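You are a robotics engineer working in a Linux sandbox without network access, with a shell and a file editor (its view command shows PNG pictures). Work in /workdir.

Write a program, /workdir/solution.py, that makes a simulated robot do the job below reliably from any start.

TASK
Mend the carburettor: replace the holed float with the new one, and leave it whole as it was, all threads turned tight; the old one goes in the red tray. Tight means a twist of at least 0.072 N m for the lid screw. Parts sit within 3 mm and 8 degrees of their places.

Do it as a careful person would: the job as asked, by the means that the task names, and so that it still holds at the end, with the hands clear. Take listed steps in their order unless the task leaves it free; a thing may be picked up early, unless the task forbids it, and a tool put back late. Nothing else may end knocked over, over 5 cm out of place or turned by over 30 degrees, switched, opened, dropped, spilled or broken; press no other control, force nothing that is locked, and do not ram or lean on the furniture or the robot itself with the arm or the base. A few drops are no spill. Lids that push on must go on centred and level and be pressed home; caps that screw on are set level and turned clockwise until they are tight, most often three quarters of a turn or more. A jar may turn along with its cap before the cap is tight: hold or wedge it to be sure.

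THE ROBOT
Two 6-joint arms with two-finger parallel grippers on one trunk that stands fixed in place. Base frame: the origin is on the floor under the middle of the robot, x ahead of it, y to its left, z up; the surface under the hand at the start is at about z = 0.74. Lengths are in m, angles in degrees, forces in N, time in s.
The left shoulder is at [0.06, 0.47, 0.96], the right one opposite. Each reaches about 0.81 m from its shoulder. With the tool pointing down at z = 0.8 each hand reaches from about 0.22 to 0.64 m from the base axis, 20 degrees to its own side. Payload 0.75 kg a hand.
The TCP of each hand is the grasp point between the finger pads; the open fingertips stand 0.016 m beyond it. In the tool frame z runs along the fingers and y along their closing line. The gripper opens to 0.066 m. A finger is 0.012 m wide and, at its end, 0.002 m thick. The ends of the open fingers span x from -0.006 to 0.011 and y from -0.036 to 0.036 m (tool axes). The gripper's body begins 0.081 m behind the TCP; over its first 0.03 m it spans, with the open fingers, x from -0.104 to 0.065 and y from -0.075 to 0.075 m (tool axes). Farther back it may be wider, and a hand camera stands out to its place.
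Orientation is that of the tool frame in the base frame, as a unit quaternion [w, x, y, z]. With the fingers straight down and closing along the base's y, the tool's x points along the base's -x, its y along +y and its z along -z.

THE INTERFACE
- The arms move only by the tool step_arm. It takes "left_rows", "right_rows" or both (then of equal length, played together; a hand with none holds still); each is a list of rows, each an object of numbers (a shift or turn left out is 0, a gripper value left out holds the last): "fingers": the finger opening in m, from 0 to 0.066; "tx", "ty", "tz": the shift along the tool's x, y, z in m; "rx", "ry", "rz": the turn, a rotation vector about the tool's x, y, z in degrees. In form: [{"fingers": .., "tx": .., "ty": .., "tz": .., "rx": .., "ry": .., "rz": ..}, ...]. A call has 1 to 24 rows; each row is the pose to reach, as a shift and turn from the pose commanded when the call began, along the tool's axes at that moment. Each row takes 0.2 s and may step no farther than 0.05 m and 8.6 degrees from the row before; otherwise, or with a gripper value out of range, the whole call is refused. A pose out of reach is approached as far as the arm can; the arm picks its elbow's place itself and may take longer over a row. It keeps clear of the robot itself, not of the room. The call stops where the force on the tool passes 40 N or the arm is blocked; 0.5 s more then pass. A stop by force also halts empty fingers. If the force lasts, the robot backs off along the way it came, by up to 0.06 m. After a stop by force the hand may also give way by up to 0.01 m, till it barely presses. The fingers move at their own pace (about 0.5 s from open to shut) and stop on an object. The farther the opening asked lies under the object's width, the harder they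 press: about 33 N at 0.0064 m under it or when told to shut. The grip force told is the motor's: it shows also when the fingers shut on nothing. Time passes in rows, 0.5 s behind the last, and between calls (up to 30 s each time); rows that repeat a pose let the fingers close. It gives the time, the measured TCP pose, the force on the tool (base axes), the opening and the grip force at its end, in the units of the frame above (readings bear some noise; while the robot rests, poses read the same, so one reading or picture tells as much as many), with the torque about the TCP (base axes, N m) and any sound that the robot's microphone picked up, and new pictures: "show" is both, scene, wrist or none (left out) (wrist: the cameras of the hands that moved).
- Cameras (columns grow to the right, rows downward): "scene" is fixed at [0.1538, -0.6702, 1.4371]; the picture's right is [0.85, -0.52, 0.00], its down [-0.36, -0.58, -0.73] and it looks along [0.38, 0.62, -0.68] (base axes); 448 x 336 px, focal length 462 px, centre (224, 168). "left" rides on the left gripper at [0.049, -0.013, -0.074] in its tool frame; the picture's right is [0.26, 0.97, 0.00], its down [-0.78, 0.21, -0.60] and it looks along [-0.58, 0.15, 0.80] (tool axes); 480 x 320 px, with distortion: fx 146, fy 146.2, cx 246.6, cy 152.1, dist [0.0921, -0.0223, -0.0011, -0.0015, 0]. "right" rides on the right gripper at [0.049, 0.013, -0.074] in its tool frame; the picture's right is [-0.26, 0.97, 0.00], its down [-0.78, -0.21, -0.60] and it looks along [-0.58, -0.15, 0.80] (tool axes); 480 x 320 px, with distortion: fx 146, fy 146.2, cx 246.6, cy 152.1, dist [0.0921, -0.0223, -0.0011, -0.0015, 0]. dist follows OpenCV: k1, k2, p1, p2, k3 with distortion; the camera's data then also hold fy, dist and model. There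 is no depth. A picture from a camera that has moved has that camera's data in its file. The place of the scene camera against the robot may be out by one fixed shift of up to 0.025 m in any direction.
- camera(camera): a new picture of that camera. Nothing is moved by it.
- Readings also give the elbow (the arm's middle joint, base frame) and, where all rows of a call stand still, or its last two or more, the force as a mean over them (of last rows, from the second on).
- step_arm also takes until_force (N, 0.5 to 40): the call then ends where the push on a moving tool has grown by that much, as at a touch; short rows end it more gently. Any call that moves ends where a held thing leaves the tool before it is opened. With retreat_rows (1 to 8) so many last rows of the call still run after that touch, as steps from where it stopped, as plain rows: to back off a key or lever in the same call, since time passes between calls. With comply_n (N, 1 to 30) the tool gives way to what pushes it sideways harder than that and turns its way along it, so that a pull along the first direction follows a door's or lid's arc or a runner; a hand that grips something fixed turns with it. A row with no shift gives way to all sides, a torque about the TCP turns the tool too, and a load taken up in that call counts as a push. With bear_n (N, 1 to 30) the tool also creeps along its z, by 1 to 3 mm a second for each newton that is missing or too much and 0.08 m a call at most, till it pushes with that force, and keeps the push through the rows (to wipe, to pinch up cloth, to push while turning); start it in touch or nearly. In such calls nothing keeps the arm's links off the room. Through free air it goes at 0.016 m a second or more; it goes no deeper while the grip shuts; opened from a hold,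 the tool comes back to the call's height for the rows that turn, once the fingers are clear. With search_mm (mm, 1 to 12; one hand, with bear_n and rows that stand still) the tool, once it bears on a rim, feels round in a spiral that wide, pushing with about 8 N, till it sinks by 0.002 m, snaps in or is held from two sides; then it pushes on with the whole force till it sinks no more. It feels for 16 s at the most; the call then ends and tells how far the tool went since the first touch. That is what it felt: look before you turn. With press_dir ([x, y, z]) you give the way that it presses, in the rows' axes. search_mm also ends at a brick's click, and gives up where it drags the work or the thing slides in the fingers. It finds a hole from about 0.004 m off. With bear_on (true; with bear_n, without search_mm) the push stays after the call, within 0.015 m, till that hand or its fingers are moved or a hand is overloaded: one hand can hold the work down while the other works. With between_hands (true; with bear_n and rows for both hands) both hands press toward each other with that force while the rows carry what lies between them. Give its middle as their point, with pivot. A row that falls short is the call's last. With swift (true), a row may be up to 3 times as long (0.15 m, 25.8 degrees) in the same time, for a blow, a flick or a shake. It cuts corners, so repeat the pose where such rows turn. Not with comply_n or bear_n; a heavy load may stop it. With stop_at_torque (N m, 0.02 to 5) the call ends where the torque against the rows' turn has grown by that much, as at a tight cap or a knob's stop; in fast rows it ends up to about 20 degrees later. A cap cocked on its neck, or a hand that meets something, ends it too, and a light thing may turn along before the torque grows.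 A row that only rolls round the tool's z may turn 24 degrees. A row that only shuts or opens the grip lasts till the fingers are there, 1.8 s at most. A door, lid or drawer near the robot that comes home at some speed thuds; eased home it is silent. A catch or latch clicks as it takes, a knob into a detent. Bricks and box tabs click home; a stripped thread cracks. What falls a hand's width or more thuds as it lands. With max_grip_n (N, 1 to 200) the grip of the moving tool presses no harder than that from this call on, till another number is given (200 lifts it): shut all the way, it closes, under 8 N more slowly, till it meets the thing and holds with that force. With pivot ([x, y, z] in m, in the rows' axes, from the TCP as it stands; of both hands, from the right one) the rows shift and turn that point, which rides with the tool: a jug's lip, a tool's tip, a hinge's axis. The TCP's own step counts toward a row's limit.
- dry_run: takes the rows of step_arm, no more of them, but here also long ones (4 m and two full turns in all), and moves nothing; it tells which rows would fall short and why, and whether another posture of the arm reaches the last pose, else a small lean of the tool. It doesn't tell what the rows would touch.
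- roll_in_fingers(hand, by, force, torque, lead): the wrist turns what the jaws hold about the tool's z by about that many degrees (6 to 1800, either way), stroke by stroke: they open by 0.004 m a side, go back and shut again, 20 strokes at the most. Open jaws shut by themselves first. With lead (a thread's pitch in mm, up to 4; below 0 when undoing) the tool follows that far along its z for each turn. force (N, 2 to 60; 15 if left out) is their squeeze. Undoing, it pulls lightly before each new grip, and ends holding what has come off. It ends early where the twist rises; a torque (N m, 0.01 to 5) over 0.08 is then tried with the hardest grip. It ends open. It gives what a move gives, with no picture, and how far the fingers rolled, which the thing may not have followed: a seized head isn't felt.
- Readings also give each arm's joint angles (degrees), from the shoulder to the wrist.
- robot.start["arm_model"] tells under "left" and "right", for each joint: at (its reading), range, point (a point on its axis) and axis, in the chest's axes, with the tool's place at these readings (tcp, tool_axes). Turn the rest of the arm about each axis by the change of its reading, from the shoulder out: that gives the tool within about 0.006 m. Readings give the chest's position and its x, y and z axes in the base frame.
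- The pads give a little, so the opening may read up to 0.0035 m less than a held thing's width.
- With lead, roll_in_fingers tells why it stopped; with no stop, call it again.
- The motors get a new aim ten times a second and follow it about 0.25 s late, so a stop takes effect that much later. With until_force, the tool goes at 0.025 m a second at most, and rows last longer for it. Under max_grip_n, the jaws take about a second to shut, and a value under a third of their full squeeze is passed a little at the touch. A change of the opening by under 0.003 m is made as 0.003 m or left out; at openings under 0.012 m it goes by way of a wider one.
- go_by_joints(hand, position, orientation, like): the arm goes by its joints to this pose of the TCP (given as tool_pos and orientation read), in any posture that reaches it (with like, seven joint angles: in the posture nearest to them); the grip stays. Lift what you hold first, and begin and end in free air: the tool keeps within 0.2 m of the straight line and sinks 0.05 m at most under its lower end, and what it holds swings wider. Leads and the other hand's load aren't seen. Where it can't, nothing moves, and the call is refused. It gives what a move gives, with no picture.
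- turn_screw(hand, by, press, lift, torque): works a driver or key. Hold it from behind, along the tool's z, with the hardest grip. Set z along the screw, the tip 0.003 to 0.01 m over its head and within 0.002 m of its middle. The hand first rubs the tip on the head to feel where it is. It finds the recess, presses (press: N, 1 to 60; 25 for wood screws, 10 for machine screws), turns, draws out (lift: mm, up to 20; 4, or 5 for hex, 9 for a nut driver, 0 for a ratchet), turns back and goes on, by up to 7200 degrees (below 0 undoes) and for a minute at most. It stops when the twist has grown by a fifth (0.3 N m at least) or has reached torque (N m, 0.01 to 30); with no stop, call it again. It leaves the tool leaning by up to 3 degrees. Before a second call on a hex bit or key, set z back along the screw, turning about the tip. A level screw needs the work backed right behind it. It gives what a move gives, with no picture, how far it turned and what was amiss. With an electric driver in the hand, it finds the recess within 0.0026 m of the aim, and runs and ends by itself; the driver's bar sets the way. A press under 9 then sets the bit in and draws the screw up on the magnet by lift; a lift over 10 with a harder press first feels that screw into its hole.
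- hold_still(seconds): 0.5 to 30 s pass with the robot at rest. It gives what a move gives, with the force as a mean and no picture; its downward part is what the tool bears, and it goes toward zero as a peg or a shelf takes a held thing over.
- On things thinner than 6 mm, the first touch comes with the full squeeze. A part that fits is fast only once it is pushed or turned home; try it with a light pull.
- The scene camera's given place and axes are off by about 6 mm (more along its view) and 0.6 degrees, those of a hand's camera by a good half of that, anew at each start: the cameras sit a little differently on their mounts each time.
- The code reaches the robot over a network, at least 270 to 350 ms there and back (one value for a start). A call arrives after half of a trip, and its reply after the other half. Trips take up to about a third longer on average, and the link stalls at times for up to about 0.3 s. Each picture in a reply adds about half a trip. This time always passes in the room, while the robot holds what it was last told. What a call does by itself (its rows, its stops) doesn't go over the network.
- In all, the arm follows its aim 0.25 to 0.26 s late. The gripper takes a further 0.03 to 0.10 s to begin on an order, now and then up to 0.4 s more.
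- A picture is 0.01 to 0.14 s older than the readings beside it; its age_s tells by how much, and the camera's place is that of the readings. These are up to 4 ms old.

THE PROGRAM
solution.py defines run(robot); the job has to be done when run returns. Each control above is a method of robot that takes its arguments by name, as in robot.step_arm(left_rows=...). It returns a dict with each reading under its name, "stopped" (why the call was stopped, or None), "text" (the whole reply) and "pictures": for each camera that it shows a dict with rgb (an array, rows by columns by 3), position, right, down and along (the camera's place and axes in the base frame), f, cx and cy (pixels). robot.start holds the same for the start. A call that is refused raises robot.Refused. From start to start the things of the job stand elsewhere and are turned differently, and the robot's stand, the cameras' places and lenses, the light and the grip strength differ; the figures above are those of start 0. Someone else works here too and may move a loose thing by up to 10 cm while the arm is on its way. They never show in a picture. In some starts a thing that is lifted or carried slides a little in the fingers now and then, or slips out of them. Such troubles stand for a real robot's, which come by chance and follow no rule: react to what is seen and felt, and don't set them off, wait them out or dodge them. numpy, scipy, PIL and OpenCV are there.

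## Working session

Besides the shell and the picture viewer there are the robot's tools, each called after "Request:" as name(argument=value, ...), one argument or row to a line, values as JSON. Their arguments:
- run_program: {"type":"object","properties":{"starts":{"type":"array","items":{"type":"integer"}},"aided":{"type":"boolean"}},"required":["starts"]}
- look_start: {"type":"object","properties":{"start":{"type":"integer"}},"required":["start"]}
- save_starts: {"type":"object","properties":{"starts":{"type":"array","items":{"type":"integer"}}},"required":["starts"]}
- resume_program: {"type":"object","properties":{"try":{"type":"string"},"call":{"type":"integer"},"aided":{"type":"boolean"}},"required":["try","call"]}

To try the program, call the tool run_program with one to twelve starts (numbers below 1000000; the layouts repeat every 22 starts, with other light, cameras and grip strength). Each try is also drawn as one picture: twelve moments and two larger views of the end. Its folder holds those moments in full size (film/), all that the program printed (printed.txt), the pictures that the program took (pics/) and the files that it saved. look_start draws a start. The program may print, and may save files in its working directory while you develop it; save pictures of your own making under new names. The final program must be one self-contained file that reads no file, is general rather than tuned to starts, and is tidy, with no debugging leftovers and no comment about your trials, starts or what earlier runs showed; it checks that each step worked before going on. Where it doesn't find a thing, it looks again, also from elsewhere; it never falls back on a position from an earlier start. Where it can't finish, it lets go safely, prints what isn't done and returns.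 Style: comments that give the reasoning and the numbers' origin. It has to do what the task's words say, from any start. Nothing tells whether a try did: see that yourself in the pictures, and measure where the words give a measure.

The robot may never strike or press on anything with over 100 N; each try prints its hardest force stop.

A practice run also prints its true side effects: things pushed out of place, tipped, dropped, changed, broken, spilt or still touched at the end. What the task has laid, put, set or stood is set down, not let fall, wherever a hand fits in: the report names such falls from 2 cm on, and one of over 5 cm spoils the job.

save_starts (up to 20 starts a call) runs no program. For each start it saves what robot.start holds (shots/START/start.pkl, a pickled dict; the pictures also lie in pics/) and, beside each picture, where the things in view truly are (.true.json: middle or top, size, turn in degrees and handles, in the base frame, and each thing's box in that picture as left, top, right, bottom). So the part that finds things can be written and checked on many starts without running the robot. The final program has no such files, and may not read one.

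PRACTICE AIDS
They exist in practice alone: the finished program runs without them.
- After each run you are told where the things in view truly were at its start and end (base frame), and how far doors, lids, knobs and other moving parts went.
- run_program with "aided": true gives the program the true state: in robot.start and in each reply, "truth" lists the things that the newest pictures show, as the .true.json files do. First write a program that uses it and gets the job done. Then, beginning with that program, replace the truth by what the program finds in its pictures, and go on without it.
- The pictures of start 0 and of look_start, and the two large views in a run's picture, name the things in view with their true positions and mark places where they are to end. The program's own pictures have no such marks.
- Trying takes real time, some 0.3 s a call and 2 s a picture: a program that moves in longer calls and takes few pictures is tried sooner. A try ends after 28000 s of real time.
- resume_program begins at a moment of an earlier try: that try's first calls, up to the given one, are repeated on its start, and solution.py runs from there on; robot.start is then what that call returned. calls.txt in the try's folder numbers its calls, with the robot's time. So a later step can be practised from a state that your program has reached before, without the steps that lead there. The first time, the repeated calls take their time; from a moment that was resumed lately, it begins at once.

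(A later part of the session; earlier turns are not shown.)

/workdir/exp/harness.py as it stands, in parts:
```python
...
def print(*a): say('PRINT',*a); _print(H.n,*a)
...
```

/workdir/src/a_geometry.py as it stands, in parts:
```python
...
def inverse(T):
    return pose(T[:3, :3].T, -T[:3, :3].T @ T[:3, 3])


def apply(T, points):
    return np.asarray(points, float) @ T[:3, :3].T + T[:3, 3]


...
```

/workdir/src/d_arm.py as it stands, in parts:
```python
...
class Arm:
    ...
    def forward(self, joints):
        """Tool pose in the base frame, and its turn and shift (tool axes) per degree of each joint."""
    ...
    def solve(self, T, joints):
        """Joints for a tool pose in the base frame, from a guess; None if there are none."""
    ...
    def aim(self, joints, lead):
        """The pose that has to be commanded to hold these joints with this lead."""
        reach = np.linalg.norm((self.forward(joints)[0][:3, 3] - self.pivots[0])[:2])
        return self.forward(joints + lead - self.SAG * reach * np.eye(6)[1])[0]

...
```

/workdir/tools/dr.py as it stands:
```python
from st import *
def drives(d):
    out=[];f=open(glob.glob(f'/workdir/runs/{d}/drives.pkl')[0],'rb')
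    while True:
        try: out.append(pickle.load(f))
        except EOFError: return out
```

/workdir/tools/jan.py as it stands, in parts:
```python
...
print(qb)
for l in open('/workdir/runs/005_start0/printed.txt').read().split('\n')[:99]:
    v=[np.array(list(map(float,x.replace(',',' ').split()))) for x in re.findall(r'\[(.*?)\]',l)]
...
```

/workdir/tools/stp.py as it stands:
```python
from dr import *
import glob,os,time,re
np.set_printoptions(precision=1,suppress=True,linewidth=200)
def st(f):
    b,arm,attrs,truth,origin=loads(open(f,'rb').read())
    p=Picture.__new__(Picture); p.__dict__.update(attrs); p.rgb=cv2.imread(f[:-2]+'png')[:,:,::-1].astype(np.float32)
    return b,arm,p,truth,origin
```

```bash
cd /workdir && awk '/===== 6/,/===== 9/' runs/056_start3/log.txt | tr -s ' ' | cut -c1-150 | head -120
```

```text
 366 749 ===== 6 put the lid back on
 366 749 > pick right lid 0
 366 749 > park left
 372 764 look r [-122.4 9.7 106. ] yaw 91 lean 0.2 145/170 True corr [-0.5 -0.1 0.5] 0.1
 372 764 spot True lid est [-120.7 6.1 20.2] y1 t0 ERR [-0.7 0.1 -0.8] true y-89 t0
 374 768 look r [-120.6 7.3 56.9] yaw 91 lean 0.1 128/140 True corr [ 0. -0.3 -0.3] 0.1
 374 768 spot True lid est [-119.9 6.4 19.8] y1 t0 ERR [ 0.1 0.4 -1.2] true y-89 t0
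 378 775 grip 0.0221 32.4 [-120.2 9.2 30.7] yaw 91 lean 0.2 [ 2.9 0. 10.9]
 379 779 > fit_in right 0.004 
 383 786 look r [ -0.1 5.3 122.5] yaw 90 lean 0.3 135/136 True corr [-0. 0.1 -0. ] 0.2
 383 786 hold True [ 3.5 -0.1 10. ] lid est [ 0.1 1.8 112.4] y-0 t1 ERR [ 0.1 -0.2 -0.6] true y-90 t1
 385 788 look r [-2.5 1.7 97. ] yaw 90 lean 1.1 115/115 True corr [ 0.2 -0.1 0. ] 0.0
 385 788 hold True [ 3.3 -0.3 10.1] lid est [-2.3 -1.7 87. ] y0 t1 ERR [ 0.7 0.3 -1. ] true y-90 t1
 392 799 lowered -0.4 miss [-0.4 -0.2 -0.4] fz 0.5
 392 799 > release right
 397 807 look r [ -1.5 36.7 132.5] yaw 90 lean 0.7 116/118 True corr [-0.2 -0.1 0.1] 0.1
 397 807 lid check True lid est [ 0. 0. 81.] y0 t0 ERR [0. 0. 0.] true y-90 t0
 397 807 ===== 7 put the left screw back
 397 807 > fetch right left screw
 401 815 look r [ 23. -130.6 84.4] yaw 90 lean 0.5 43/45 True corr [-0.2 -0.3 -0.1] 0.1
 401 815 spot True screw block est [ 19.6 -153.5 6.8] y91 t0 ERR [-0.4 -0.5 0.8] true y-89 t0
 403 817 look r [ 17. -131.4 46.8] yaw 90 lean 0.2 42/52 True corr [-0.1 -0.3 -0. ] 0.1
 403 817 spot True screw block est [ 19.3 -153.9 6.2] y91 t0 ERR [-0.7 -0.9 0.2] true y-89 t0
 403 817 screw True [ 5.7 -0.8 30.7] left screw est [ 17.7 -137. 11.7] y91 t0 ERR [-1.3 -2. 0.7] true y20 t0
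 408 824 look r [ 13.3 -136.7 27.2] yaw 90 lean 0.8 33/38 True corr [-0.2 -0.2 -0.2] 0.1
 408 824 screw True [ 0.5 -4.2 11.1] left screw est [ 17.3 -137.3 11.7] y91 t0 ERR [-1.7 -2.3 -0.3] true y20 t0
 410 826 look r [ 16.9 -134.9 29.3] yaw 90 lean 0.2 30/45 True corr [-0.1 -0.3 0. ] 0.1
 410 826 screw True [ 1.9 -0.5 13.2] left screw est [ 17.5 -136.9 11.7] y91 t0 ERR [-1.5 -1.9 0.7] true y20 t0
 411 828 grip 0.0078 33.1 [ 18. -133.9 30.3] yaw 90 lean 0.3 [ 3. 0. 12.2]
 412 831 > plant right left screw 0.006
 416 839 look r [ 1.2 34. 132.6] yaw 90 lean 0.9 184/191 True corr [ 0.1 -0.2 -0.2] 0.1
 416 839 hold [ 2. 0. 14.2] left screw est [ 1.4 32.3 114. ] y91 t1 ERR [ 0.4 -0.7 -0. ] true y19 t1
 416 839 mouth [ 0.4 31. 69. ] 81.] y-1 t0 ERR [0. 0. 0.] true y-90 t0 -0.7
 418 842 look r [ -2.2 31.9 100.7] yaw 90 lean 0.7 186/192 True corr [0. 0. 0.3] 0.2
 418 842 hold [ 2.2 0. 14.2] left screw est [-2.4 29.6 82.1] y91 t1 ERR [ 0.6 -0.4 -0.9] true y20 t1
 418 842 mouth [ 0.5 31. 69. ] 81.] y-1 t0 ERR [0. 0. 0.] true y-90 t0 -1.0
 427 856 peck from [-0.3 -0.3 8.6] to [1.2 1.1 1.5]
 429 860 lowered 2.3 miss [1.1 2.6 2.3] fz 9.1
 432 864 look r [ -0.7 34.5 107. ] yaw 90 lean 0.3 155/186 True corr [ 0.1 -0.2 0.1] 0.1
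 432 864 hold [ 2.6 0. 14.2] left screw est [-0.8 31.9 88.5] y91 t0 ERR [ 0.2 -0.1 -0.5] true y19 t8
 432 864 mouth [ 4.4 30.7 69. ] .] y-8 t0 ERR [ 0. -1. 0.] true y-96 t0 -8.2
 447 886 unsettled 15 [ 0.1 -0.2 0.1] [-0.3 -0. 0.2]
 448 889 peck from [-0.1 0.1 8.1] to [0.8 0.9 4.7]
 451 893 look r [ 2.9 31.7 95.9] yaw 90 lean 1.0 131/183 True corr [-0.4 -0.2 0.6] 0.2
 451 893 hold [ 1.4 0. 14.2] left screw est [ 2.7 30.1 77.4] y91 t1 ERR [ 0.7 0.1 -1.6] true y19 t1
 451 893 mouth [ 4.4 30.7 69. ] 81.] y-8 t0 ERR [0. 0. 0.] true y-88 t0 -8.2
 466 914 unsettled 15 [-1.1 -1.4 -4. ] [ 0.5 -0.5 -0. ]
 467 916 peck from [-1.6 -1.4 4. ] to [-1. -1.7 3.7]
 470 920 look r [ 4.7 31.2 113. ] yaw 90 lean 0.1 135/182 True corr [-0.3 -0.2 0.1] 0.1
 470 920 hold [ 1.6 0. 14.2] left screw est [ 4.7 29.7 94.4] y91 t0 ERR [-0.3 -0.3 -1.6] true y18 t0
 470 920 mouth [-1.1 31. 69. ] . 81.] y2 t0 ERR [0. 0. 0.] true y-88 t0 2.0
 485 942 unsettled 15 [-0.4 -0.3 -0.6] [ 0. -0. 0.1]
 486 944 peck from [-0.3 -0.4 7.4] to [-0.4 -1. 4.3]
 489 948 look r [ 1.4 34.6 112.7] yaw 90 lean 0.9 165/180 True corr [ 0.2 -0. 0.1] 0.2
 489 948 hold [ 1.8 0. 14.2] left screw est [ 1.6 33.1 94.1] y91 t1 ERR [ 0.6 0.1 -1.9] true y18 t1
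 489 948 mouth [-3. 30.9 69. ] . 81.] y6 t0 ERR [0. 0. 0.] true y-84 t0 5.6
 504 968 unsettled 15 [-1.6 -1.8 -3.6] [ 0.4 -0.9 0. ]
 505 970 peck from [-2.1 -2.1 4.5] to [ 0.4 -0.9 1. ]
 515 984 unsettled 10 [1.9 1.2 2.7] [-0.1 0.3 -0.3]
 516 986 lowered 5.1 miss [1.7 1.1 5.1] fz 15.5
 519 990 look r [ -3.8 34. 106.3] yaw 90 lean 0.2 162/194 True corr [ 0.3 0.1 -0.2] 0.2
 519 990 hold [ 1.4 0. 14.2] left screw est [-3.9 32.6 87.7] y91 t0 ERR [ 0.1 0.6 -2.3] true y18 t1
 519 990 mouth [-7.8 30. 69. ] 81.] y15 t0 ERR [0. 0. 0.] true y-75 t0 14.6
 526 1001 peck from [0.2 0.3 8.5] to [-0.6 -0. 4. ]
 529 1005 look r [ -7.3 33.3 116.4] yaw 90 lean 1.0 158/191 True corr [0.1 0.1 0. ] 0.1
 529 1005 hold [ 1.6 0. 14.2] left screw est [-7.1 32. 97.8] y91 t1 ERR [-0.1 0. -2.2] true y18 t1
 529 1005 mouth [-7.8 30. 69. ] 81.] y15 t0 ERR [0. 0. 0.] true y-70 t0 14.6
 535 1016 peck from [0. 0.5 8.8] to [-1.4 1.7 0.8]
 545 1029 unsettled 10 [0.8 0.4 2.4] [-0.3 0.3 -0.2]
 546 1031 lowered 4.8 miss [0.9 0.8 4.8] fz 13.7
 549 1035 look r [-7.3 29.4 99.8] yaw 90 lean 1.0 168/190 True corr [-0. -0.3 -0. ] 0.2
 549 1035 hold [ 1.4 0. 14.2] left screw est [-7.5 27.8 81.2] y91 t1 ERR [ 0.5 -0.2 -1.8] true y18 t2
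 549 1035 mouth [ 1.4 31. 69. ] .] y-2 t0 ERR [ 0. -1. 0.] true y-76 t0 -2.5
 562 1055 peck from [ 0.2 -0.3 8.8] to [1. 0.4 3.6]
 565 1059 look r [ 2.2 30.5 102.3] yaw 90 lean 0.2 134/188 True corr [ 0.2 -0.5 0.2] 0.1
 565 1059 hold [ 0.8 0. 14.2] left screw est [ 2.2 29.7 83.7] y91 t0 ERR [ 0.2 0.7 -2.3] true y18 t1
 565 1059 mouth [ 1.4 31. 69. ] .] y-2 t0 ERR [ 0. -1. 0.] true y-76 t0 -2.5
 578 1078 peck from [-0.3 -0.1 8.1] to [ 0. -0.1 3.7]
 581 1081 look r [ 3. 33.5 110.8] yaw 90 lean 0.9 131/179 True corr [0.1 0.1 0.1] 0.1
 581 1081 hold [ 1.4 0. 14.2] left screw est [ 3.2 32.3 92.2] y91 t1 ERR [ 0.2 0.3 -2.8] true y18 t0
 581 1081 mouth [-7.5 30.1 69. ] .] y14 t0 ERR [ 0. -1. 0.] true y-76 t0 14.0
 596 1102 unsettled 15 [-0.5 0.2 0.3] [-0.1 -0.1 0. ]
 597 1105 peck from [ 0.2 -0.6 8.3] to [-0.7 -1.2 2.5]
 607 1118 unsettled 10 [-0.6 -1.1 0. ] [ 0.2 -0.2 0.1]
 608 1120 lowered 0.1 miss [-0.5 -0.9 0.1] fz 6.8
 608 1120 > release right
 614 1129 look r [ 0.3 32.9 100.3] yaw 90 lean 0.6 141/182 True corr [ 0. -0.2 0.1] 0.1
 614 1129 lift None expected 3.5 left screw est [ 0. 31. 66.3] y0 t0 ERR [-4. 1. -2.7] true y5 t65
 617 1134 look r [ -1.4 34.8 101.1] yaw 70 lean 0.1 129/174 True corr [0.3 0.2 0.7] 0.1
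 617 1134 lift None expected 3.5 left screw est [ 0. 31. 66.3] y0 t0 ERR [-4. 1. -2.7] true y5 t65
 620 1139 look r [-3.1 31.6 97.1] yaw 109 lean 0.3 142/180 True corr [-0.2 -0.8 0.5] 0.2
 620 1139 lift -3.0 expected 3.5 left screw est [ 0. 31. 63.3] y0 t0 ERR [-4. 1. -5.7] true y5 t65
 620 1139 ===== 8 put the right screw back
 620 1139 > fetch right right screw
 624 1147 look r [ 15.5 -170.8 75.8] yaw 90 lean 1.0 49/50 True corr [-0.2 -0.3 -0.1] 0.1
 624 1147 spot True screw block est [ 18.7 -153.7 6.3] y92 t0 ERR [-0.3 -1.7 0.3] true y-88 t0
 626 1150 look r [ 17.1 -170.9 43. ] yaw 90 lean 0.4 47/63 True corr [-0.1 -0.3 -0.1] 0.1
 626 1150 spot True screw block est [ 18.3 -154. 5.9] y92 t0 ERR [-0.7 -2. -0.1] true y-88 t0
 626 1150 screw True [ 0.7 -2.8 27.2] right screw est [ 19.8 -171.7 11.4] y92 t0 ERR [-1.2 -1.7 0.4] true y67 t0
 630 1156 look r [ 20.1 -168.8 28.8] yaw 90 lean 0.3 32/38 True corr [ 0.1 -0.3 -0.3] 0.1
 630 1156 screw True [ 3.7 0.1 13. ] right screw est [ 20.1 -172.4 11.4] y92 t0 ERR [-0.9 -2.4 0.4] true y67 t0
 631 1158 grip 0.0078 33.2 [ 20. -168.8 28.8] yaw 90 lean 0.3 [ 3.6 0. 11. ]
 632 1161 > plant right right screw 0.006
 636 1168 look r [ -0.6 -26.8 139.2] yaw 90 lean 0.2 98/103 True corr [ 0.2 0.2 -0.2] 0.2
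 636 1168 hold [ 2.8 0. 13. ] right screw est [ -0.7 -29.6 121.8] y92 t0 ERR [ 0.3 0.4 -0.2] true y67 t1
 636 1168 mouth [ -0.4 -31. 69. ] 81.] y-1 t0 ERR [0. 0. 0.] true y-67 t0 -0.7
 638 1171 look r [ -0.9 -27.2 102.9] yaw 90 lean 0.6 91/93 True corr [-0. 0. -0.1] 0.1
 638 1171 hold [ 3. 0. 13.] right screw est [ -1. -30.3 85.5] y92 t1 ERR [-0. -0.3 -0.5] true y67 t1
 638 1171 mouth [ -0.9 -31. 69. ] 81.] y-2 t0 ERR [0. 0. 0.] true y-67 t0 -1.6
 648 1186 peck from [0.1 0.1 8.4] to [-1.3 -1.6 2.1]
 658 1200 lowered 2.6 miss [-1.4 -1.7 2.6] fz 10.8
 661 1204 look r [ 0. -26.1 108.8] yaw 90 lean 0.8 97/99 True corr [-0.1 0.2 -0. ] 0.1
 661 1204 hold [ 3.4 0. 13. ] right screw est [ 0.1 -29.3 91.4] y93 t1 ERR [ 0.1 -0.3 -0.6] true y64 t2
 661 1204 mouth [ -0.7 -31. 69. ] .] y-1 t0 ERR [ 0. -1. 0.] true y-63 t0 -1.3
 675 1225 peck from [ 0.1 -0. 8.1] to [2.2 1.3 5.2]
 678 1229 look r [ 1.5 -26. 109.7] yaw 90 lean 0.8 95/97 True corr [ 0.1 0.4 -0. ] 0.2
 678 1229 hold [ 3.4 0. 13. ] right screw est [ 1.7 -29.2 92.2] y93 t1 ERR [-0.3 -0.2 -0.8] true y63 t1
 678 1229 mouth [ -0.4 -31. 69. ] .] y-1 t0 ERR [ 0. -1. 0.] true y-63 t0 -0.7
 692 1249 peck from [-0.3 -0.4 8.8] to [1.4 0.4 4.3]
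 695 1253 look r [ 2.7 -25.3 108.8] yaw 90 lean 0.9 94/96 True corr [ 0.1 0.2 -0.1] 0.1
```

```bash
cd /workdir && cat > /tmp/a2.py <<'E'
from stp import *
np.set_printoptions(precision=2,suppress=True,linewidth=220)
for r in sorted(glob.glob('runs/05[56]_*')):
    f=r+'/log.txt' if os.path.exists(r+'/log.txt') else r+'/printed.txt'
    L=open(f).read().split('\n'); D={d['n']:d for d in drives(r[5:])}
    k=0; step=0
    for i,l in enumerate(L):
        if '=====' in l: step=int(l.split()[3]); k=0
        if 'peck from' in l and step>=7:
            k+=1
            if k>2: continue
            d=D[int(l.split()[0])]
            nxt=[x for x in L[i+1:i+3] if 'lowered' in x]
            print(r[5:].replace('_start',':'),step,re.sub(r'\s+',' ',l[l.index('from')+4:]),'l0',d['lead'][:3].round(1),'w',d['path'][-1][:5],'err',(d['gone']-d['path'][-1])[:5].round(1),nxt[0].split()[3] if nxt else '-')
E
./py /tmp/a2.py | tr -s ' '
```

```text
055:1 7 [-0.9 -0.1 8.9] to [2.7 2.5 5.9] l0 [-0. -0. 0.7] w [-0.01 0.15 1.42 -0.11 -1.78] err [ 0. -0. -1. 0. 0.3] -
055:1 7 [ 0.2 -0.3 11.9] to [0.4 0.4 1.7] l0 [0. 0.1 0. ] w [-0.05 0.63 1.03 0.2 -1.52] err [ 0. -0.2 0.1 -0.2 -0.1] 0.0
055:1 8 [ 0.3 -0.4 8.1] to [-0.3 0.3 2.1] l0 [ 0. -0.6 -0. ] w [-0.04 0.54 0.58 0.25 -1.17] err [ 0. -0.4 0.4 0.1 -0.2] -0.2
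055:19 7 [-0.3 0.1 7.5] to [ 1.7 -1. 2.3] l0 [ 0. -0. -0.1] w [ 0.02 0.87 -0.23 -0.1 -0.36] err [-0. -0.1 -0.3 0. -0.2] 3.2
055:19 7 [ 1.6 -2.4 12.2] to [ 3.7 -3.9 6.3] l0 [-0. 0. 1.2] w [-0.05 0.4 1.6 0.05 -1.5 ] err [-0.1 -0.3 -0.6 -0. -0.4] -
055:19 8 [-0.1 -0.6 8.7] to [1.2 1.3 4.5] l0 [ 0. -0.1 0. ] w [-0.07 0.06 1.53 0.27 -1.87] err [ 0.1 -0.7 0.7 -0.1 -0.6] -
055:19 8 [-0. 0.4 7.4] to [-0.7 -0.5 -2.5] l0 [ 0.3 0.5 -0.3] w [-0.05 0.14 1.14 0.06 -1.26] err [ 0. 0.8 -0.9 -0.1 0.7] 0.8Traceback (most recent call last):
  File "/tmp/a2.py", line 8, in <module>
    if '=====' in l: step=int(l.split()[3]); k=0
                              ~~~~~~~~~^^^
IndexError: list index out of range
```

```bash
cd /workdir && sed -i "s/if '=====' in l:/if ' ===== ' in l:/" /tmp/a2.py && ./py /tmp/a2.py | tr -s ' ' | tail -n +8
```

```text
055:9 7 [-1. -0.3 7.2] to [-1.7 -0.7 2.3] l0 [-0. -0. -0.5] w [-0.02 0.66 0.11 -0.02 -0.84] err [ 0. -0.3 -0.1 0. 0.7] 0.2
055:9 8 [0.1 0.2 7.7] to [1.6 1.2 2.8] l0 [-0. -0. -0.5] w [-0.14 0.86 -0.08 0.3 -0.41] err [ 0.1 -0.1 -0.4 -0.1 0.1] 2.9
055:9 8 [-0.2 -0.2 8. ] to [-0.2 -0.1 0.4] l0 [ 0. 1.1 -0.5] w [-0.01 1. -0.29 0.04 -0.35] err [ 0. 0.2 -0.4 -0. 0.6] -0.0
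056:10 7 [-0.1 0.6 5.8] to [0.9 1.1 5.5] l0 [ 0. -0.1 0.2] w [-0.04 -0.07 1.25 -0.01 -1.25] err [-0.1 -0.6 0.2 0.1 -0.2] -
056:10 7 [-1.5 0.1 10.1] to [-0.2 1.4 1.5] l0 [-0. 0.6 0.4] w [ 0.11 0.36 1.24 -0.58 -1.88] err [ 0.2 0. -0.5 -0.1 0.3] -0.8
056:10 8 [0.6 0.5 9.2] to [-1.2 -1.4 1.7] l0 [-0. 0. -0.3] w [-0.02 0.57 0.74 0.04 -1.24] err [ 0. -0.4 0.4 -0. 0.2] 2.5
056:10 8 [ 0.1 -0.2 8.2] to [-0.4 -0.8 -1.2] l0 [0. 0.6 0. ] w [-0.01 0.62 0.45 0.07 -1.06] err [ 0. 0.1 -0. 0. 0.2] -0.3
056:11 7 [-0. 0.1 8.8] to [ 0.4 -1.7 -0.7] l0 [ 0. 0.8 -0. ] w [ 0.05 0.69 0.4 -0.16 -0.99] err [-0.1 -0.1 0.4 -0.2 -0.2] 0.2
056:11 8 [ 0.3 -0.1 8.2] to [ 0.5 -1.2 -0.7] l0 [-0.3 0. -0. ] w [ 0.02 0.7 0.41 0.03 -1.06] err [-0. 0.1 -0. -0.1 0.1] 0.2
056:13 7 [0.1 0.3 8.1] to [ 1.3 0.4 -0.4] l0 [ 0. -0. 0.] w [-0.02 0.32 0.99 -0.01 -1.47] err [ 0. 0.3 -0.4 -0.1 -0. ] 0.6
056:13 8 [-0.3 -0.2 7.1] to [1.2 0.5 5.8] l0 [ 0. -0.7 -0. ] w [ 0.05 0.48 0.57 -0.15 -1.29] err [-0.1 -0.4 -0.4 0.1 0.6] -
056:13 8 [-1.1 0.1 8.1] to [ 1.3 -0.5 -0.9] l0 [-0. 0. 0.] w [-0.06 0.72 0.33 -0.05 -1.19] err [-0.2 0.1 -0. 0.1 -0.2] 0.0
056:14 7 [ 0.2 -0.6 7.9] to [-0. -1. -1.5] l0 [-0. -0. 0.] w [-0.11 0.69 0.23 0.43 -0.86] err [-0.1 -0.1 0.3 -0.1 -0.2] -0.6
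056:14 8 [-0. 0.4 8.3] to [0.5 1.5 5.9] l0 [ 0. -0. 0.] w [ 0.15 0.67 0.48 -0.46 -1.11] err [-0.1 -0.5 -0.3 0.2 0.4] -
056:14 8 [-0.3 0.1 8.2] to [2.4 1.9 5.9] l0 [-0. 0.6 0.2] w [-0.1 0.56 0.64 0.18 -1.4 ] err [-0. -0.4 -0.6 -0.2 0.3] -
056:16 7 [-0.3 -0.3 7.5] to [-0.1 -0.7 -1.6] l0 [0.3 0.6 0.5] w [ 0.01 0.56 0.41 -0.04 -1.04] err [-0.1 0.1 -0. 0. 0.1] -0.8
056:16 8 [-0.3 -0.4 8.2] to [ 0.9 -0.1 1.5] l0 [-0. -0. 0.1] w [-0.07 0.68 0.43 0.22 -1.23] err [-0.1 0. -0.3 0.1 0.2] -0.4
056:3 7 [-0.3 -0.3 8.6] to [1.2 1.1 1.5] l0 [-0. -0.7 0.5] w [-0.02 -0.21 2.07 0.04 -2.15] err [ 0. 0.3 -0.8 -0. 0.3] 2.3
056:3 7 [-0.1 0.1 8.1] to [0.8 0.9 4.7] l0 [-0. 0.1 -0.5] w [-0.1 0.59 0.38 0.22 -0.79] err [-0. 0.5 -2. -0.1 1.4] -
056:3 8 [0.1 0.1 8.4] to [-1.3 -1.6 2.1] l0 [-0. 0.1 -0.7] w [ 0.01 0.74 0.27 -0.01 -0.84] err [-0. -0.7 0.8 -0.1 -0.3] 2.6
056:3 8 [ 0.1 -0. 8.1] to [2.2 1.3 5.2] l0 [ 0. -0. -0.] w [ 0.01 0.94 -0.17 -0.01 -0.4 ] err [-0. -0.5 0.1 -0.1 -0.2] -
056:5 7 [-1.2 -0.9 7.3] to [ 0.3 -0.1 0.6] l0 [-0. -0.8 -0. ] w [-0.08 0.54 0.38 0.23 -1.24] err [ 0.1 0.2 -0.4 -0. 0.2] 0.0
056:5 8 [-0.3 0.5 8.1] to [1.2 2.6 5.3] l0 [0. 0.5 0. ] w [ 0.08 0.36 0.95 -0.34 -1.62] err [ 0.2 -0.1 -1. 0. 0.7] -
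056:5 8 [0.2 0.4 8.9] to [0. 0.8 2.3] l0 [-0. 0. -0.2] w [ 0.04 0.59 0.68 -0.18 -1.28] err [ 0.1 -0.1 -0.2 -0. 0.3] -0.7
056:8 7 [0.2 0.1 8.2] to [-1.7 -1.4 -0.6] l0 [ 0. 0.9 -0.4] w [-0.1 0.57 0.44 0.28 -0.82] err [ 0.1 -0.2 0.6 -0.1 0.2] 0.2
056:8 8 [-0.3 0.1 7.9] to [ 0.2 -0.3 -1.6] l0 [0. 0.6 0. ] w [ 0.02 0.49 0.65 -0.12 -1.28] err [-0.1 0.3 -0.4 0. 0.3] -0.7
```

```bash
cd /workdir && cat > /tmp/a3.py <<'E'
from stp import *
np.set_printoptions(precision=2,suppress=True,linewidth=220)
A=[]
for r in sorted(glob.glob('runs/05[456]_*')):
    if r.endswith('start2'): continue
    D=drives(r[5:])
    for p,d in zip(D,D[1:]):
        if len(d['path'])==2 and not d['touch'] and not p['touch'] and p['hand']==d['hand'] and d['T1'][2,3]>0.098:
            A.append(np.r_[d['path'][-1],d['lead'],d['leads'][-1],d['gone'],d['j']])
A=np.array(A); print(A.shape)
w,l0,l1,g,j=[A[:,6*k:6*k+6] for k in range(5)]
da=w+l1-l0
size=np.abs(da[:,:3]).max(1)
for lo,hi in((0,.1),(.1,.3),(.3,.6),(.6,1),(1,2),(2,9)):
    m=(size>=lo)&(size<hi)
    print(lo,hi,m.sum(),'std err',(g-w)[m].std(0),'mad',np.median(np.abs(g-w)[m],0))
m=(size<.15)
for a in A[m][:25]: print('w',a[:6],'dlead',(a[12:18]-a[6:12]),'gone',a[18:24])
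E
./py /tmp/a3.py | tr -s ' '; head -30 exp/lidx.py
```

```text
(532, 30)
0 0.1 25 std err [0. 0.05 0.13 0.13 0.3 0.16] mad [0. 0. 0. 0.11 0.2 0.1 ]
0.1 0.3 78 std err [0.01 0.16 0.27 0.09 0.27 0.15] mad [0. 0.06 0.1 0.05 0.18 0.1 ]
0.3 0.6 135 std err [0.03 0.23 0.48 0.13 0.39 0.19] mad [0. 0.09 0.1 0.07 0.21 0.11]
0.6 1 191 std err [0.04 0.2 0.63 0.13 0.51 0.15] mad [0. 0.05 0.26 0.09 0.29 0.09]
1 2 98 std err [0.06 0.25 0.67 0.12 0.49 0.19] mad [0. 0.1 0.24 0.07 0.28 0.11]
2 9 5 std err [0.02 0.34 0.42 0.13 0.22 0.33] mad [0.13 0.34 0.33 0.14 0.24 0.32]
w [ 0. 0. 0. 0.07 -0.3 0.03] dlead [ 0. 0.07 0.01 0.02 0. -0.01] gone [ 0. 0. 0. 0. -0.1 0. ]
w [ 0. 0.14 0. 0.03 -0.04 -0. ] dlead [ 0.01 0. 0.04 -0.04 -0.1 0.08] gone [ 0. 0.2 0. 0. -0.2 0. ]
w [ 0. 0. 0. -0.11 0.05 0.01] dlead [-0. 0. 0.01 0. 0. 0.03] gone [ 0. 0. 0. -0.1 0.1 0. ]
w [ 0. -0.07 0. -0.06 -0.28 0.12] dlead [ 0. 0. -0.01 -0.12 0. 0. ] gone [ 0. -0.3 0. -0.1 -0.4 0.1]
w [ 0. 0.08 0. -0.14 0.01 -0.15] dlead [ 0.01 0. -0.1 -0.03 0.08 0. ] gone [ 0. 0. 0. 0. 0. -0.3]
w [ 0. 0. 0. 0.06 -0.15 0.04] dlead [ 0.01 0.02 -0.04 0. 0. -0. ] gone [ 0. 0. -0.4 0.1 0. 0. ]
w [ 0. 0. -0.13 -0.07 -0.06 0.01] dlead [ 0.01 0.05 0. 0. 0. -0.03] gone [ 0. 0. -0.6 0. 0.2 0. ]
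w [ 0. 0. 0. -0.18 -0.25 0.26] dlead [ 0.01 0.02 -0. 0. 0. 0. ] gone [ 0. 0. 0. 0. -0.7 0.2]
w [ 0. 0. 0. -0.18 0.26 0.2 ] dlead [ 0.01 -0.02 0.02 0. 0. 0. ] gone [ 0. 0. 0. -0.1 0.3 0.3]
w [ 0. 0.14 0. -0.41 -0.01 0.2 ] dlead [ 0.01 0. -0. 0. 0.05 0. ] gone [ 0. 0. 0. -0.6 0.1 0. ]
w [ 0. 0. 0. -0.11 -0.46 0.29] dlead [-0.01 -0. -0.02 0. 0. 0. ] gone [ 0. 0. -0.1 0. -1. 0. ]
w [ 0. -0.09 0. -0.05 -0.41 -0.09] dlead [ 0.03 0. -0.1 -0.2 0. 0. ] gone [ 0. -0.1 -0.3 0. -0.3 0. ]
w [ 0. 0. 0. 0.02 -0.41 0.06] dlead [ 0.01 0.04 -0.12 0.08 0. 0. ] gone [ 0. 0. -0.1 0.1 -0.5 0. ]
w [0. 0. 0. 0.16 0.17 0.1 ] dlead [0. 0.04 0.09 0. 0.24 0. ] gone [ 0. 0. -0.1 0. 0.6 0. ]
w [ 0. 0. 0. 0.12 0.32 -0.42] dlead [ 0.02 -0.01 0.02 0. 0. 0. ] gone [ 0. 0. 0.2 0.4 0.1 -0.4]
w [ 0. 0. 0. -0.23 -0.35 0.12] dlead [ 0. -0. 0.01 -0.05 0. 0. ] gone [ 0. 0. -0.1 -0.4 -0.1 0. ]
w [ 0. 0. 0. 0.12 -0.24 0.02] dlead [0.02 0.03 0.11 0. 0. 0. ] gone [ 0. 0. 0.1 0.1 -0.3 0. ]
w [ 0. 0. 0.07 0.17 -0.25 -0.28] dlead [0.01 0.07 0. 0. 0. 0. ] gone [ 0. 0.1 -0.3 0.3 0.3 -0.3]
w [ 0. 0. -0.11 0.07 -0.02 0.01] dlead [-0.01 -0. 0. 0. -0.07 0.09] gone [ 0. 0. -0.3 0. 0.3 -0.1]
w [-0.13 0. 0. -0.21 -0.26 -0.04] dlead [ 0. -0.01 0.03 0. 0. -0.03] gone [-0.2 0. 0.1 -0.2 0.1 -0.2]
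w [ 0. -0.11 0. 0.1 -0.23 -0.01] dlead [ 0.01 0. -0.03 0. 0. 0.03] gone [ 0. -0.1 0. 0.2 -0.2 0. ]
w [ 0. -0.1 0. -0.05 -0.13 0.03] dlead [-0.01 0. 0.05 -0.2 0. 0.05] gone [ 0. 0. 0. -0.1 -0.3 0. ]
w [ 0. -0.13 0. -0.03 0.12 0.25] dlead [ 0. 0. -0.07 -0.1 0.16 0. ] gone [ 0. -0.3 0. 0. 0. 0. ]
w [ 0. 0. 0. -0.27 -0.27 0.08] dlead [ 0.03 -0. 0.09 0. -0.03 0. ] gone [ 0. 0. 0. -0.4 0. 0. ]
w [ 0. 0. 0. 0.35 -0.02 -0.15] dlead [ 0. 0.01 -0.02 0. 0.06 0. ] gone [0. 0. 0. 0.6 0.1 0.1]

def run(robot):
    robot=Counted(robot); job=Job(robot); H.job=job; b=job.bench; S=job.steps()
    try:
        for k in range(3):
            open(f'cp{k:02d}_{H.n}.st','wb').write(dumps((job,k,H.n,H.origin)))
            say('=====',k,S[k][0]); job.persist(*S[k][1:]); sw_stats()
        for rep in range(5):
            open(f'cp03_{H.n}.st','wb').write(dumps((job,3,H.n,H.origin)))
            say('===== off'); job.persist(job.remove_lid); say('===== on'); job.persist(job.replace_lid)
            for s in b.screws:
                try: job.inspect(job.use(s.arm),s)
                except Failure as e: say(e)
    except (Failure,robot.Refused) as e:
        say('FAILED',repr(e)); print(traceback.format_exc()[-900:])
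    job.free_hand(); job.park(job.arm)
    for k in range(30): print(' '*60)
```

```bash
cd /workdir && cat > /tmp/a4.py <<'E'
from stp import *
np.set_printoptions(precision=2,suppress=True,linewidth=220)
qs=1/np.linspace(1/0.9,1/0.21,40000)
for k in range(6):
    P=0;N=0
    for r in sorted(glob.glob('runs/05[56]_*')):
        D=[d for d in drives(r[5:]) if d['hand']=='right' and not d['touch']]
        for s in (1,-1):
            x=np.array([d['j'][k]+d['gone'][k] for d in D if d['gone'][k]*s>0.25])
            x=np.unique(x.round(1))
            if len(x)>10: P=P+np.abs(np.exp(2j*np.pi*x[None]/qs[:,None]).sum(1))**2/len(x); N+=1
    P/=N; i=np.argsort(-P)[:1]
    print(k,qs[i].round(4).tolist(),P[i],P.mean(),P.std())
G=np.array([np.r_[d['gone'],d['path'][-1]] for r in sorted(glob.glob('runs/05[456]_*')) for d in drives(r[5:]) if len(d['path'])==2 and not d['touch']])
for k in range(6): print(k,np.histogram(np.abs(G[:,k]),np.arange(-.05,1.3,.1))[0])
E
./py /tmp/a4.py | tr -s ' '
```

```text
0 [0.253] [1.28] 0.779718768432026 0.15787365631791103
1 [0.289] [1.28] 0.7661663248545125 0.15504627199713777
2 [0.2763] [1.37] 0.7788321692934977 0.1704341734746474
3 [0.4963] [0.43] 0.2719648227450042 0.06267348741972299
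4 [0.2788] [1.33] 0.7076982422666989 0.1577396130413815
5 [0.2902] [1.45] 0.7708264408512255 0.1827420574090338
0 [1829 112 42 26 9 9 2 3 0 1 0 0 0]
1 [1129 385 132 109 68 54 46 40 23 16 7 7 2]
2 [695 332 151 135 124 84 84 66 64 58 33 28 26]
3 [787 515 322 189 105 57 25 7 4 5 0 2 5]
4 [184 317 259 256 226 181 143 104 96 50 48 42 22]
5 [1158 314 184 164 95 52 23 16 11 9 3 1 2]
```

```bash
cd /workdir && cat > tools/dd.py <<'E'
from stp import *
import sys
D=drives(sys.argv[1]); o=np.array(eval(sys.argv[4])); pt=np.array(eval(sys.argv[5]))/1000
for d in D:
    if int(sys.argv[2])<=d['n']<=int(sys.argv[3]):
        p1=apply(d['T1'],pt)*1000-o
        print(re.sub(r'\s+',' ',' '.join(map(str,(d['n'],len(d['path']),'T'*bool(d['touch']),'l0',d['lead'][:3],'w',d['path'][-1][:5],'L',d['leads'][-1][:3],'g',d['gone'][:5],'p',p1,'fz',d['f'][2])))))
E
./py tools/dd.py 056_start3 417 470 "(0,31,69)" "(2,0,26)"
```

```text
417 8 l0 [-0.2 -0.7 0.5] w [ 0. 0.7 3.6 -0.1 -3.4] L [0.3 0.7 0.5] g [ 0.2 0.8 4.5 0. -3.8] p [-2.5 -1.3 5.4] fz -0.7
419 2 l0 [ 0.2 0.5 -0.4] w [ 0. 0.2 0. -0.3 -0.8] L [0. 0.7 0. ] g [ 0. 0.1 1.1 -0.2 -1.5] p [-1.4 -0.8 -1.1] fz 0.1
420 2 l0 [-0. 0.7 -0.5] w [ 0. 0. -0.6 -0.2 0.3] L [ 0. 0. -0.5] g [ 0. 0.2 -3.1 -0.4 1.9] p [ 2.4 1.9 12.7] fz 0.4
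421 5 l0 [-0. -0.2 0.5] w [-0.1 -0.1 2.1 0.4 -1.5] L [-0.3 0.1 0.5] g [-0.2 -0.5 3.4 0.4 -2.5] p [ 0.8 -0. 0.4] fz 0.5
422 2 l0 [-0.3 0.5 -0.5] w [ 0. 0. -0.4 0.1 0.4] L [ 0. 0. -0.5] g [ 0. 0.2 -0.6 0.1 0.7] p [ 0.3 -0.4 1.6] fz 0.2
423 2 l0 [ 0. -0.2 -0.3] w [ 0. 0. -0.2 0.1 0.1] L [ 0. 0. -0.5] g [ 0. 0. 0.1 -0.1 -0.1] p [ 0.5 -0.7 0.9] fz -0.6
424 2 l0 [-0. -0. -0.5] w [ 0. 0. -0.3 0.1 0.2] L [ 0. 0. -0.5] g [ 0. -0.1 -0.6 0.1 0.5] p [0.6 0.1 5.1] fz -1.9
425 2 l0 [ 0. 0.1 -0.2] w [ 0. 0.2 0. 0. -0.1] L [0. 0.7 0. ] g [ 0. 0.6 -0.3 -0.1 0.1] p [ 0.5 -0.7 0.4] fz 0.9
426 2 l0 [0. 0.2 0.3] w [ 0. -0.2 0. 0.1 0. ] L [ 0. -0.7 0. ] g [ 0. 0.1 -0.8 0.1 0.7] p [ 0.3 -0.2 3.5] fz -1.9
427 8 T l0 [-0. -0.7 0.5] w [-0. -0.2 2.1 0. -2.2] L [-0.1 -0.7 0.5] g [ 0. 0.1 1.3 0. -1.9] p [ 1.7 1.2 -3.7] fz 2.2
428 5 T l0 [-0.1 -0.9 1.3] w [ 0.1 -0.2 1.5 -0. -1. ] L [ 0.3 -0.7 0.5] g [ 0. -0.8 1.5 0. -1.2] p [ 2.2 1.5 -3.7] fz 4.5
429 6 T l0 [ 0.4 -0.2 0.5] w [ 0.1 0.6 0.3 0. -0.1] L [0.3 0.7 0.5] g [-0.1 0.3 -0.5 0. 0.2] p [ 2.8 1.5 -3.8] fz 9.1
430 6 l0 [0.4 1. 1.3] w [ 0. -0.2 -1.1 0. 1.3] L [ 0. -0.7 -0.5] g [ 0. -0.2 -1.5 0. 0.6] p [5.9 4.5 5.4] fz -2.1
431 5 l0 [ 0. -0.7 -0.1] w [ 0.1 0.1 -1.4 0.1 3.1] L [ 0.3 0.7 -0.5] g [ 0.3 0.5 -2.1 0.2 3.5] p [-0.8 1.8 11.9] fz 1.2
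433 5 l0 [0.2 0.3 0.2] w [-0.4 1.3 -0.8 -0.2 -0.6] L [-0.3 0.7 -0.5] g [-0.4 1.5 -1.6 -0.3 -0.2] p [5.3 1. 4.4] fz -1.1
434 2 l0 [-0.3 0.4 0.3] w [0. 0. 0.2 0. 0. ] L [0. 0. 0.5] g [ 0. 0.2 -0.3 0.2 0.1] p [5.2 1.8 4.3] fz 0.2
435 2 l0 [ 0. -0.2 0.5] w [ 0. 0. 0.2 -0.1 0.1] L [0. 0. 0.5] g [ 0. 0.1 0.8 -0.1 -0.2] p [ 3.6 -0.6 -1.2] fz -0.2
436 2 l0 [-0. -0.1 -0.1] w [ 0. -0.3 0. -0. -0. ] L [ 0. -0.7 0. ] g [ 0. -0.1 -0.7 0.1 0.8] p [ 3. -0.2 3.7] fz -0.2
437 2 l0 [-0. -0.7 0.5] w [ 0. 0. 0.1 -0.2 -0.4] L [0. 0. 0.5] g [ 0. -0.3 2.1 -0.1 -1.8] p [ 2.9 -0.7 -3.8] fz 1.4
438 2 l0 [-0. 0.3 -0.5] w [ 0. 0. -1. -0.1 0.7] L [ 0. 0. -0.5] g [ 0.2 -0.1 -0.1 -0.1 0.4] p [ 1.1 -1. -2.8] fz -3.9
439 2 l0 [-0.2 0.1 -1.5] w [-0.2 0. -0.9 0.2 0.3] L [-0.3 0. -1.3] g [-0.1 -0.2 -2.6 0. 1.4] p [ 5. 3. 12.4] fz -0.9
440 5 l0 [-0.5 0.2 0.4] w [-0.2 0.3 1.3 0.1 -0.8] L [-0.3 0.7 0.5] g [-0.1 -0.1 3.5 0.1 -2.4] p [ 3.4 -1. -3.9] fz 1.7
441 2 l0 [-0.3 0.7 -0.5] w [ 0. 0. -1. 0. 0.8] L [ 0. 0. -0.5] g [ 0. 0.4 -4.2 0.2 2.9] p [ 5.3 2.8 12.8] fz 0.1
442 5 l0 [-0. -0.5 0.5] w [-0.1 -0.1 2. -0.1 -1.3] L [-0.3 0.7 0.5] g [-0.2 0.5 1.5 -0.2 -1.3] p [ 5.8 0.1 -0.1] fz 8.9
443 2 l0 [-0.2 0.1 0.5] w [ 0. -0.2 0. 0.3 0.3] L [ 0. -0.7 0. ] g [0. 0. 0.1 0.2 0.1] p [ 4.7 -0.1 -0.3] fz 0.7
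444 2 l0 [-0. -0.9 -0.1] w [ 0. -0.2 0. 0.1 0.2] L [ 0. -0.9 0. ] g [ 0.1 -0.2 1.1 0.1 -0.6] p [ 3.3 -1.2 -4.1] fz -0.6
445 2 l0 [ 0. -0.7 -0.5] w [ 0. -0.5 0. 0.1 0. ] L [ 0. -0.7 0. ] g [ 0.1 -0.5 0.2 0.2 0.8] p [-0.4 -1.8 -0.1] fz -1.2
446 2 l0 [-0.1 -0.7 -0.2] w [ 0. 0. -0.5 -0.5 -0.5] L [ 0. 0. -0.5] g [ 0. -0.1 0. -0.4 -0.7] p [ 3. -0.3 1.1] fz -1.2
447 2 l0 [-0. 0.1 -1. ] w [ 0. 0. -0.3 -0.2 0. ] L [ 0. 0. -1.] g [ 0. 0. -0.3 -0.2 -0.1] p [4.3 0.3 3. ] fz -1.1
448 8 T l0 [-0. 0.1 -0.5] w [-0.1 0.6 0.4 0.2 -0.8] L [-0.3 0.7 0.5] g [-0.1 1.1 -1.6 0.1 0.6] p [ 5.3 1.1 -0.4] fz 11.4
449 6 l0 [-0.4 0.1 2.5] w [ 0. 0.1 -1.7 -0. 1.6] L [ 0. 0.7 -0.5] g [ 0. 2. -5. 0. 3.1] p [6.2 2.2 4.4] fz 1.2
450 5 l0 [ 0. -0.7 0.5] w [-0. -2.8 4.2 0.1 -1.5] L [-0.1 -0.7 0.5] g [ 0. -1.8 4.5 0.1 -1.8] p [ 3. -1.4 0.4] fz -2.5
452 2 l0 [-0.1 -0.7 0.2] w [ 0. -0.2 0. -0. -0.4] L [ 0. -0.7 0. ] g [ 0. -0.9 1. 0. -1. ] p [ 3.8 -0.1 4.5] fz -1.4
453 2 l0 [-0. 0.1 -0.5] w [ 0. 0.1 0. -0.1 -0.2] L [0. 0.7 0. ] g [ 0. -0.2 0.8 -0.2 -0.5] p [ 4. -0.7 2.9] fz -0.1
454 2 l0 [ 0. 0.7 -0.5] w [ 0. 0. 0. 0. -0.2] L [0. 0. 0.] g [ 0. -0.1 -0.4 0.1 0.2] p [4.8 0.4 5.7] fz -0.3
455 2 l0 [0. 0.1 0.4] w [ 0. 0.2 0. 0. -0.1] L [0. 0.7 0. ] g [ 0. -0.2 1.6 0. -1.6] p [5. 0.7 0. ] fz 3.9
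456 2 l0 [-0. 0.7 -0.5] w [ 0. 0. -0.4 0. 0.6] L [ 0. 0. -0.5] g [ 0. 0.2 -3.4 0. 2.6] p [ 6.3 2.4 14.6] fz 0.8
457 6 l0 [ 0. -0.3 0.5] w [-0. 0.3 1.7 0. -1.1] L [-0.1 0.7 0.5] g [ 0. -0.1 3.2 0.2 -2.3] p [ 3.8 0.8 -0.5] fz 9.3
458 2 l0 [-0.2 0.7 -0.5] w [ 0. 0. -0.5 -0.2 0.6] L [ 0. 0. -0.5] g [ 0. 0.5 -1.6 -0.1 1.6] p [ 3.7 -0.4 2. ] fz 1.0
459 2 l0 [ 0. -0.6 0.5] w [ 0. -0.1 0. -0.1 -0.1] L [ 0. -0.7 0. ] g [ 0. -0.2 0.9 -0.2 -1.1] p [ 4.9 0. -0.3] fz 0.8
460 2 l0 [-0. -0.5 -0.5] w [ 0. 0. -0.5 0.1 0.6] L [ 0. 0. -0.5] g [ 0. 0.8 -1.8 0.1 1.2] p [4.9 0.7 0.5] fz 0.4
461 2 l0 [ 0. -0.7 0.5] w [ 0. -0.2 0. -0. 0.3] L [ 0. -0.7 0. ] g [ 0. 0. -0.8 -0.1 0.6] p [5.7 0.9 5.3] fz 0.4
462 2 l0 [ 0. -0.8 0.5] w [ 0. 0. 0.4 0.1 -0. ] L [0. 0. 0.5] g [ 0. -0.2 1.4 0.2 -0.7] p [ 3.6 -0.8 -0.7] fz 6.0
463 2 l0 [ 0. 0.2 -0.5] w [ 0. -0.3 0. 0. -0. ] L [ 0. -0.7 0. ] g [ 0. -0.4 0.9 -0.2 -0.1] p [ 2.8 -2.4 -0.7] fz -1.4
464 2 l0 [-0. -0.5 -0.5] w [ 0. 0. -0.6 0.1 -0. ] L [ 0. 0. -0.5] g [ 0. 0.8 -2.7 0.1 1.3] p [4.9 0.4 5.2] fz 0.1
465 2 l0 [ 0. -0.7 0.5] w [ 0. 0. 0.4 0. -0.2] L [0. 0. 0.5] g [ 0. -0.4 2. 0. -1.6] p [ 4.6 -0. -1.2] fz 6.8
466 2 l0 [ 0. 0.4 -0.5] w [ 0. -0.3 0. 0. 0.2] L [ 0. -0.7 0. ] g [ 0. -0.1 0.1 0.1 0.4] p [ 2.8 -1.3 -1.1] fz 1.3
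467 6 T l0 [-0. -0.9 -0.1] w [-0. -0.4 1.6 -0.1 -1.9] L [-0.1 -0.7 0.5] g [ 0. -1.1 2.4 -0.1 -1.7] p [ 3.4 -1.7 -1.5] fz 5.9
468 6 l0 [-0.1 0.1 -0.3] w [-0. -0.1 -1.3 -0. 1.4] L [-0. -0.3 -0.5] g [ 0. -0.5 0.7 0.1 0.3] p [ 1.2 -3.5 -0.7] fz -2.2
469 6 l0 [-0. -0. -0.5] w [-0.1 0.1 -2.5 0. 1.5] L [-0.3 0.7 -0.5] g [-0.2 0.2 -3.9 0. 2.9] p [ 4.9 -1.6 17.9] fz -0.9
```

```bash
cd /workdir && cat > /tmp/a5.py <<'E'
from stp import *
import sys
np.set_printoptions(precision=2,suppress=True,linewidth=220)
def series(run):
    b,arm,p,_,_=st(sorted(glob.glob(f'runs/{run}/p*.st'))[0])
    D=[d for d in drives(run) if d['hand']=='right']
    C=arm.forward(D[0]['j'])[0]; out=[]
    for d in D:
        C=C@inverse(arm.aim(d['j'],d['lead']))@arm.aim(d['j']+d['path'][-1],d['leads'][-1])
        j=d['j']+d['gone']; q=arm.solve(C,j)
        out.append((d,C,q,j,arm.forward(j)[0]))
    return arm,out
if __name__=='__main__':
    arm,S=series(sys.argv[1])
    for d,C,q,j,M in S:
        if int(sys.argv[2])<=d['n']<=int(sys.argv[3]) or d['n']%60==0: print(d['n'],len(d['path']),None if q is None else j-q,j[2],(M-C)[:3,3]*1000)
E
./py /tmp/a5.py 056_start3 414 447 | tr -s ' '
```

```text
60 8 [ 0.18 -0.5 -1.42 0.15 0.51 -0.19] 61.1 [ 3. 6.52 11.79]
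120 5 [-0.29 0.44 -1.17 -0.07 0.44 -0.48] 26.8 [ 3.54 -0.73 1.61]
180 5 [ 0.02 0.56 -2.97 -0.01 0.82 -0.17] 31.0 [4.48 5.94 9.75]
240 7 [-0.26 2.52 -2.33 -0.13 1.14 0.24] 30.6 [ 2.23 -2.37 -13.95]
414 10 [-0.2 4.2 -8.06 -0.15 4.47 -0.27] 12.900000000000006 [ 2.32 -1.24 -1.76]
415 5 [ 0.23 2.58 -3.25 -0.06 1.54 -0.07] 25.4 [-0.95 2.42 -9.61]
417 8 [-0.15 0.98 -1.63 0.02 1.04 0.15] 29.9 [ 1.4 -0.67 -1.6 ]
419 2 [ 0.03 0.7 -0.92 0.12 0.53 0.11] 31.0 [-0.51 0.53 -2.44]
420 2 [ 0.03 1.61 -3.45 -0.1 2.18 0.21] 27.9 [1.03 1.16 1.42]
421 5 [ 0.26 0.67 -1.75 -0.1 0.93 0.16] 31.3 [-0.62 3.01 2.31]
422 2 [-0.04 1.4 -1.99 -0.1 1.22 0.25] 30.7 [ 0.75 -0.29 -4.11]
423 2 [-0.03 1.23 -1.5 -0.25 0.81 0.29] 30.8 [ 1.06 -0.6 -4.89]
424 2 [-0.05 1.14 -1.83 -0.25 1.13 0.08] 30.2 [ 1.37 -0.49 -2.19]
425 2 [-0.05 0.98 -2.34 -0.26 1.34 0.32] 29.9 [2.31 0.65 2.13]
426 2 [-0.04 2.24 -2.92 -0.28 1.93 0.07] 29.1 [ 0.68 -1.38 -8. ]
427 8 [ 0.08 2.4 -3.38 -0.3 2.04 0.13] 30.4 [ 0.44 0.26 -7.22]
428 5 [-0.41 1.52 -2.5 -0.2 1.5 0.24] 31.9 [ 4.53 -2.24 -2.66]
429 6 [-0.51 0.32 -3.13 -0.29 1.98 0.25] 31.4 [ 7.78 -0.32 13.12]
430 6 [-0.06 2.31 -2.29 -0.19 0.93 0.22] 29.9 [ 1.38 -0.42 -12. ]
431 5 [-0.14 1.46 -2.82 -0.19 1.44 0.23] 27.8 [ 2.98 0.39 -0.27]
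433 5 [ 0.34 1.44 -3.15 -0.13 1.97 0.19] 26.2 [-1.59 2.99 1.53]
434 2 [ 0.02 2.02 -3.85 -0.12 1.91 0.23] 25.9 [ 1.87 2.02 -0.87]
435 2 [ 0.02 1.91 -3.21 -0.05 1.36 0.24] 26.7 [ 1.66 2.09 -3.06]
436 2 [ 0.02 2.69 -3.96 -0.04 2.29 0.15] 26.0 [ 0.3 0.43 -7.17]
437 2 [-0.01 1.66 -1.89 0.02 0.83 0.12] 28.1 [ 0.26 0.28 -7.34]
438 2 [ 0.18 1.94 -1.06 0.01 0.53 0.05] 28.0 [ -2.8 -0.46 -14.67]
439 2 [ 0.44 1.82 -2.96 -0.34 1.64 0.23] 25.4 [-2.06 2.87 -3.42]
440 5 [ 0.38 0.79 -0.61 -0.21 -0.07 0.08] 28.9 [-2.07 2.63 -5.02]
441 2 [ 0.06 1.85 -3.71 0.05 2. -0.02] 24.7 [0.72 2.11 0.21]
442 5 [ 0.23 0.98 -3.74 -0.04 1.76 -0.06] 26.2 [1.56 5.5 9.42]
443 2 [-0.02 2.08 -3.22 -0.22 1.34 -0.16] 26.3 [ 2.24 1.25 -4.73]
444 2 [ 0.07 2.11 -2.18 -0.22 0.54 0.12] 27.4 [ 0.94 1.12 -10.5 ]
445 2 [ 0.17 2.1 -2.39 -0.08 1.26 0.33] 27.6 [-1.3 0.79 -9.3 ]
446 2 [ 0.02 1.4 -1.74 -0.01 1.09 0.08] 27.6 [-0.47 -0.23 -5.4 ]
447 2 [ 0.01 1.52 -1.8 -0.04 1.1 -0.17] 27.3 [-0.34 -0.49 -6.46]
480 2 [-0. 1.57 -1.85 -0.3 1.22 0.07] 32.0 [ 0.52 -1.04 -6.55]
540 2 [ 0.07 0.69 -1.92 0.18 1.05 0.05] 32.6 [0.34 2.6 2.96]
600 2 [-0.32 1.96 -3.1 -0.18 1.54 0.15] 26.3 [ 4.1 -1.29 -4.18]
660 5 [ 0.07 1.39 -0.3 0.1 0.07 -0.15] 59.9 [ -1.62 -0.34 -11.81]
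720 7 [-0.24 -0.78 -1.17 -0.07 0.75 -0.34] 61.1 [ 5.54 2.25 13.24]
```

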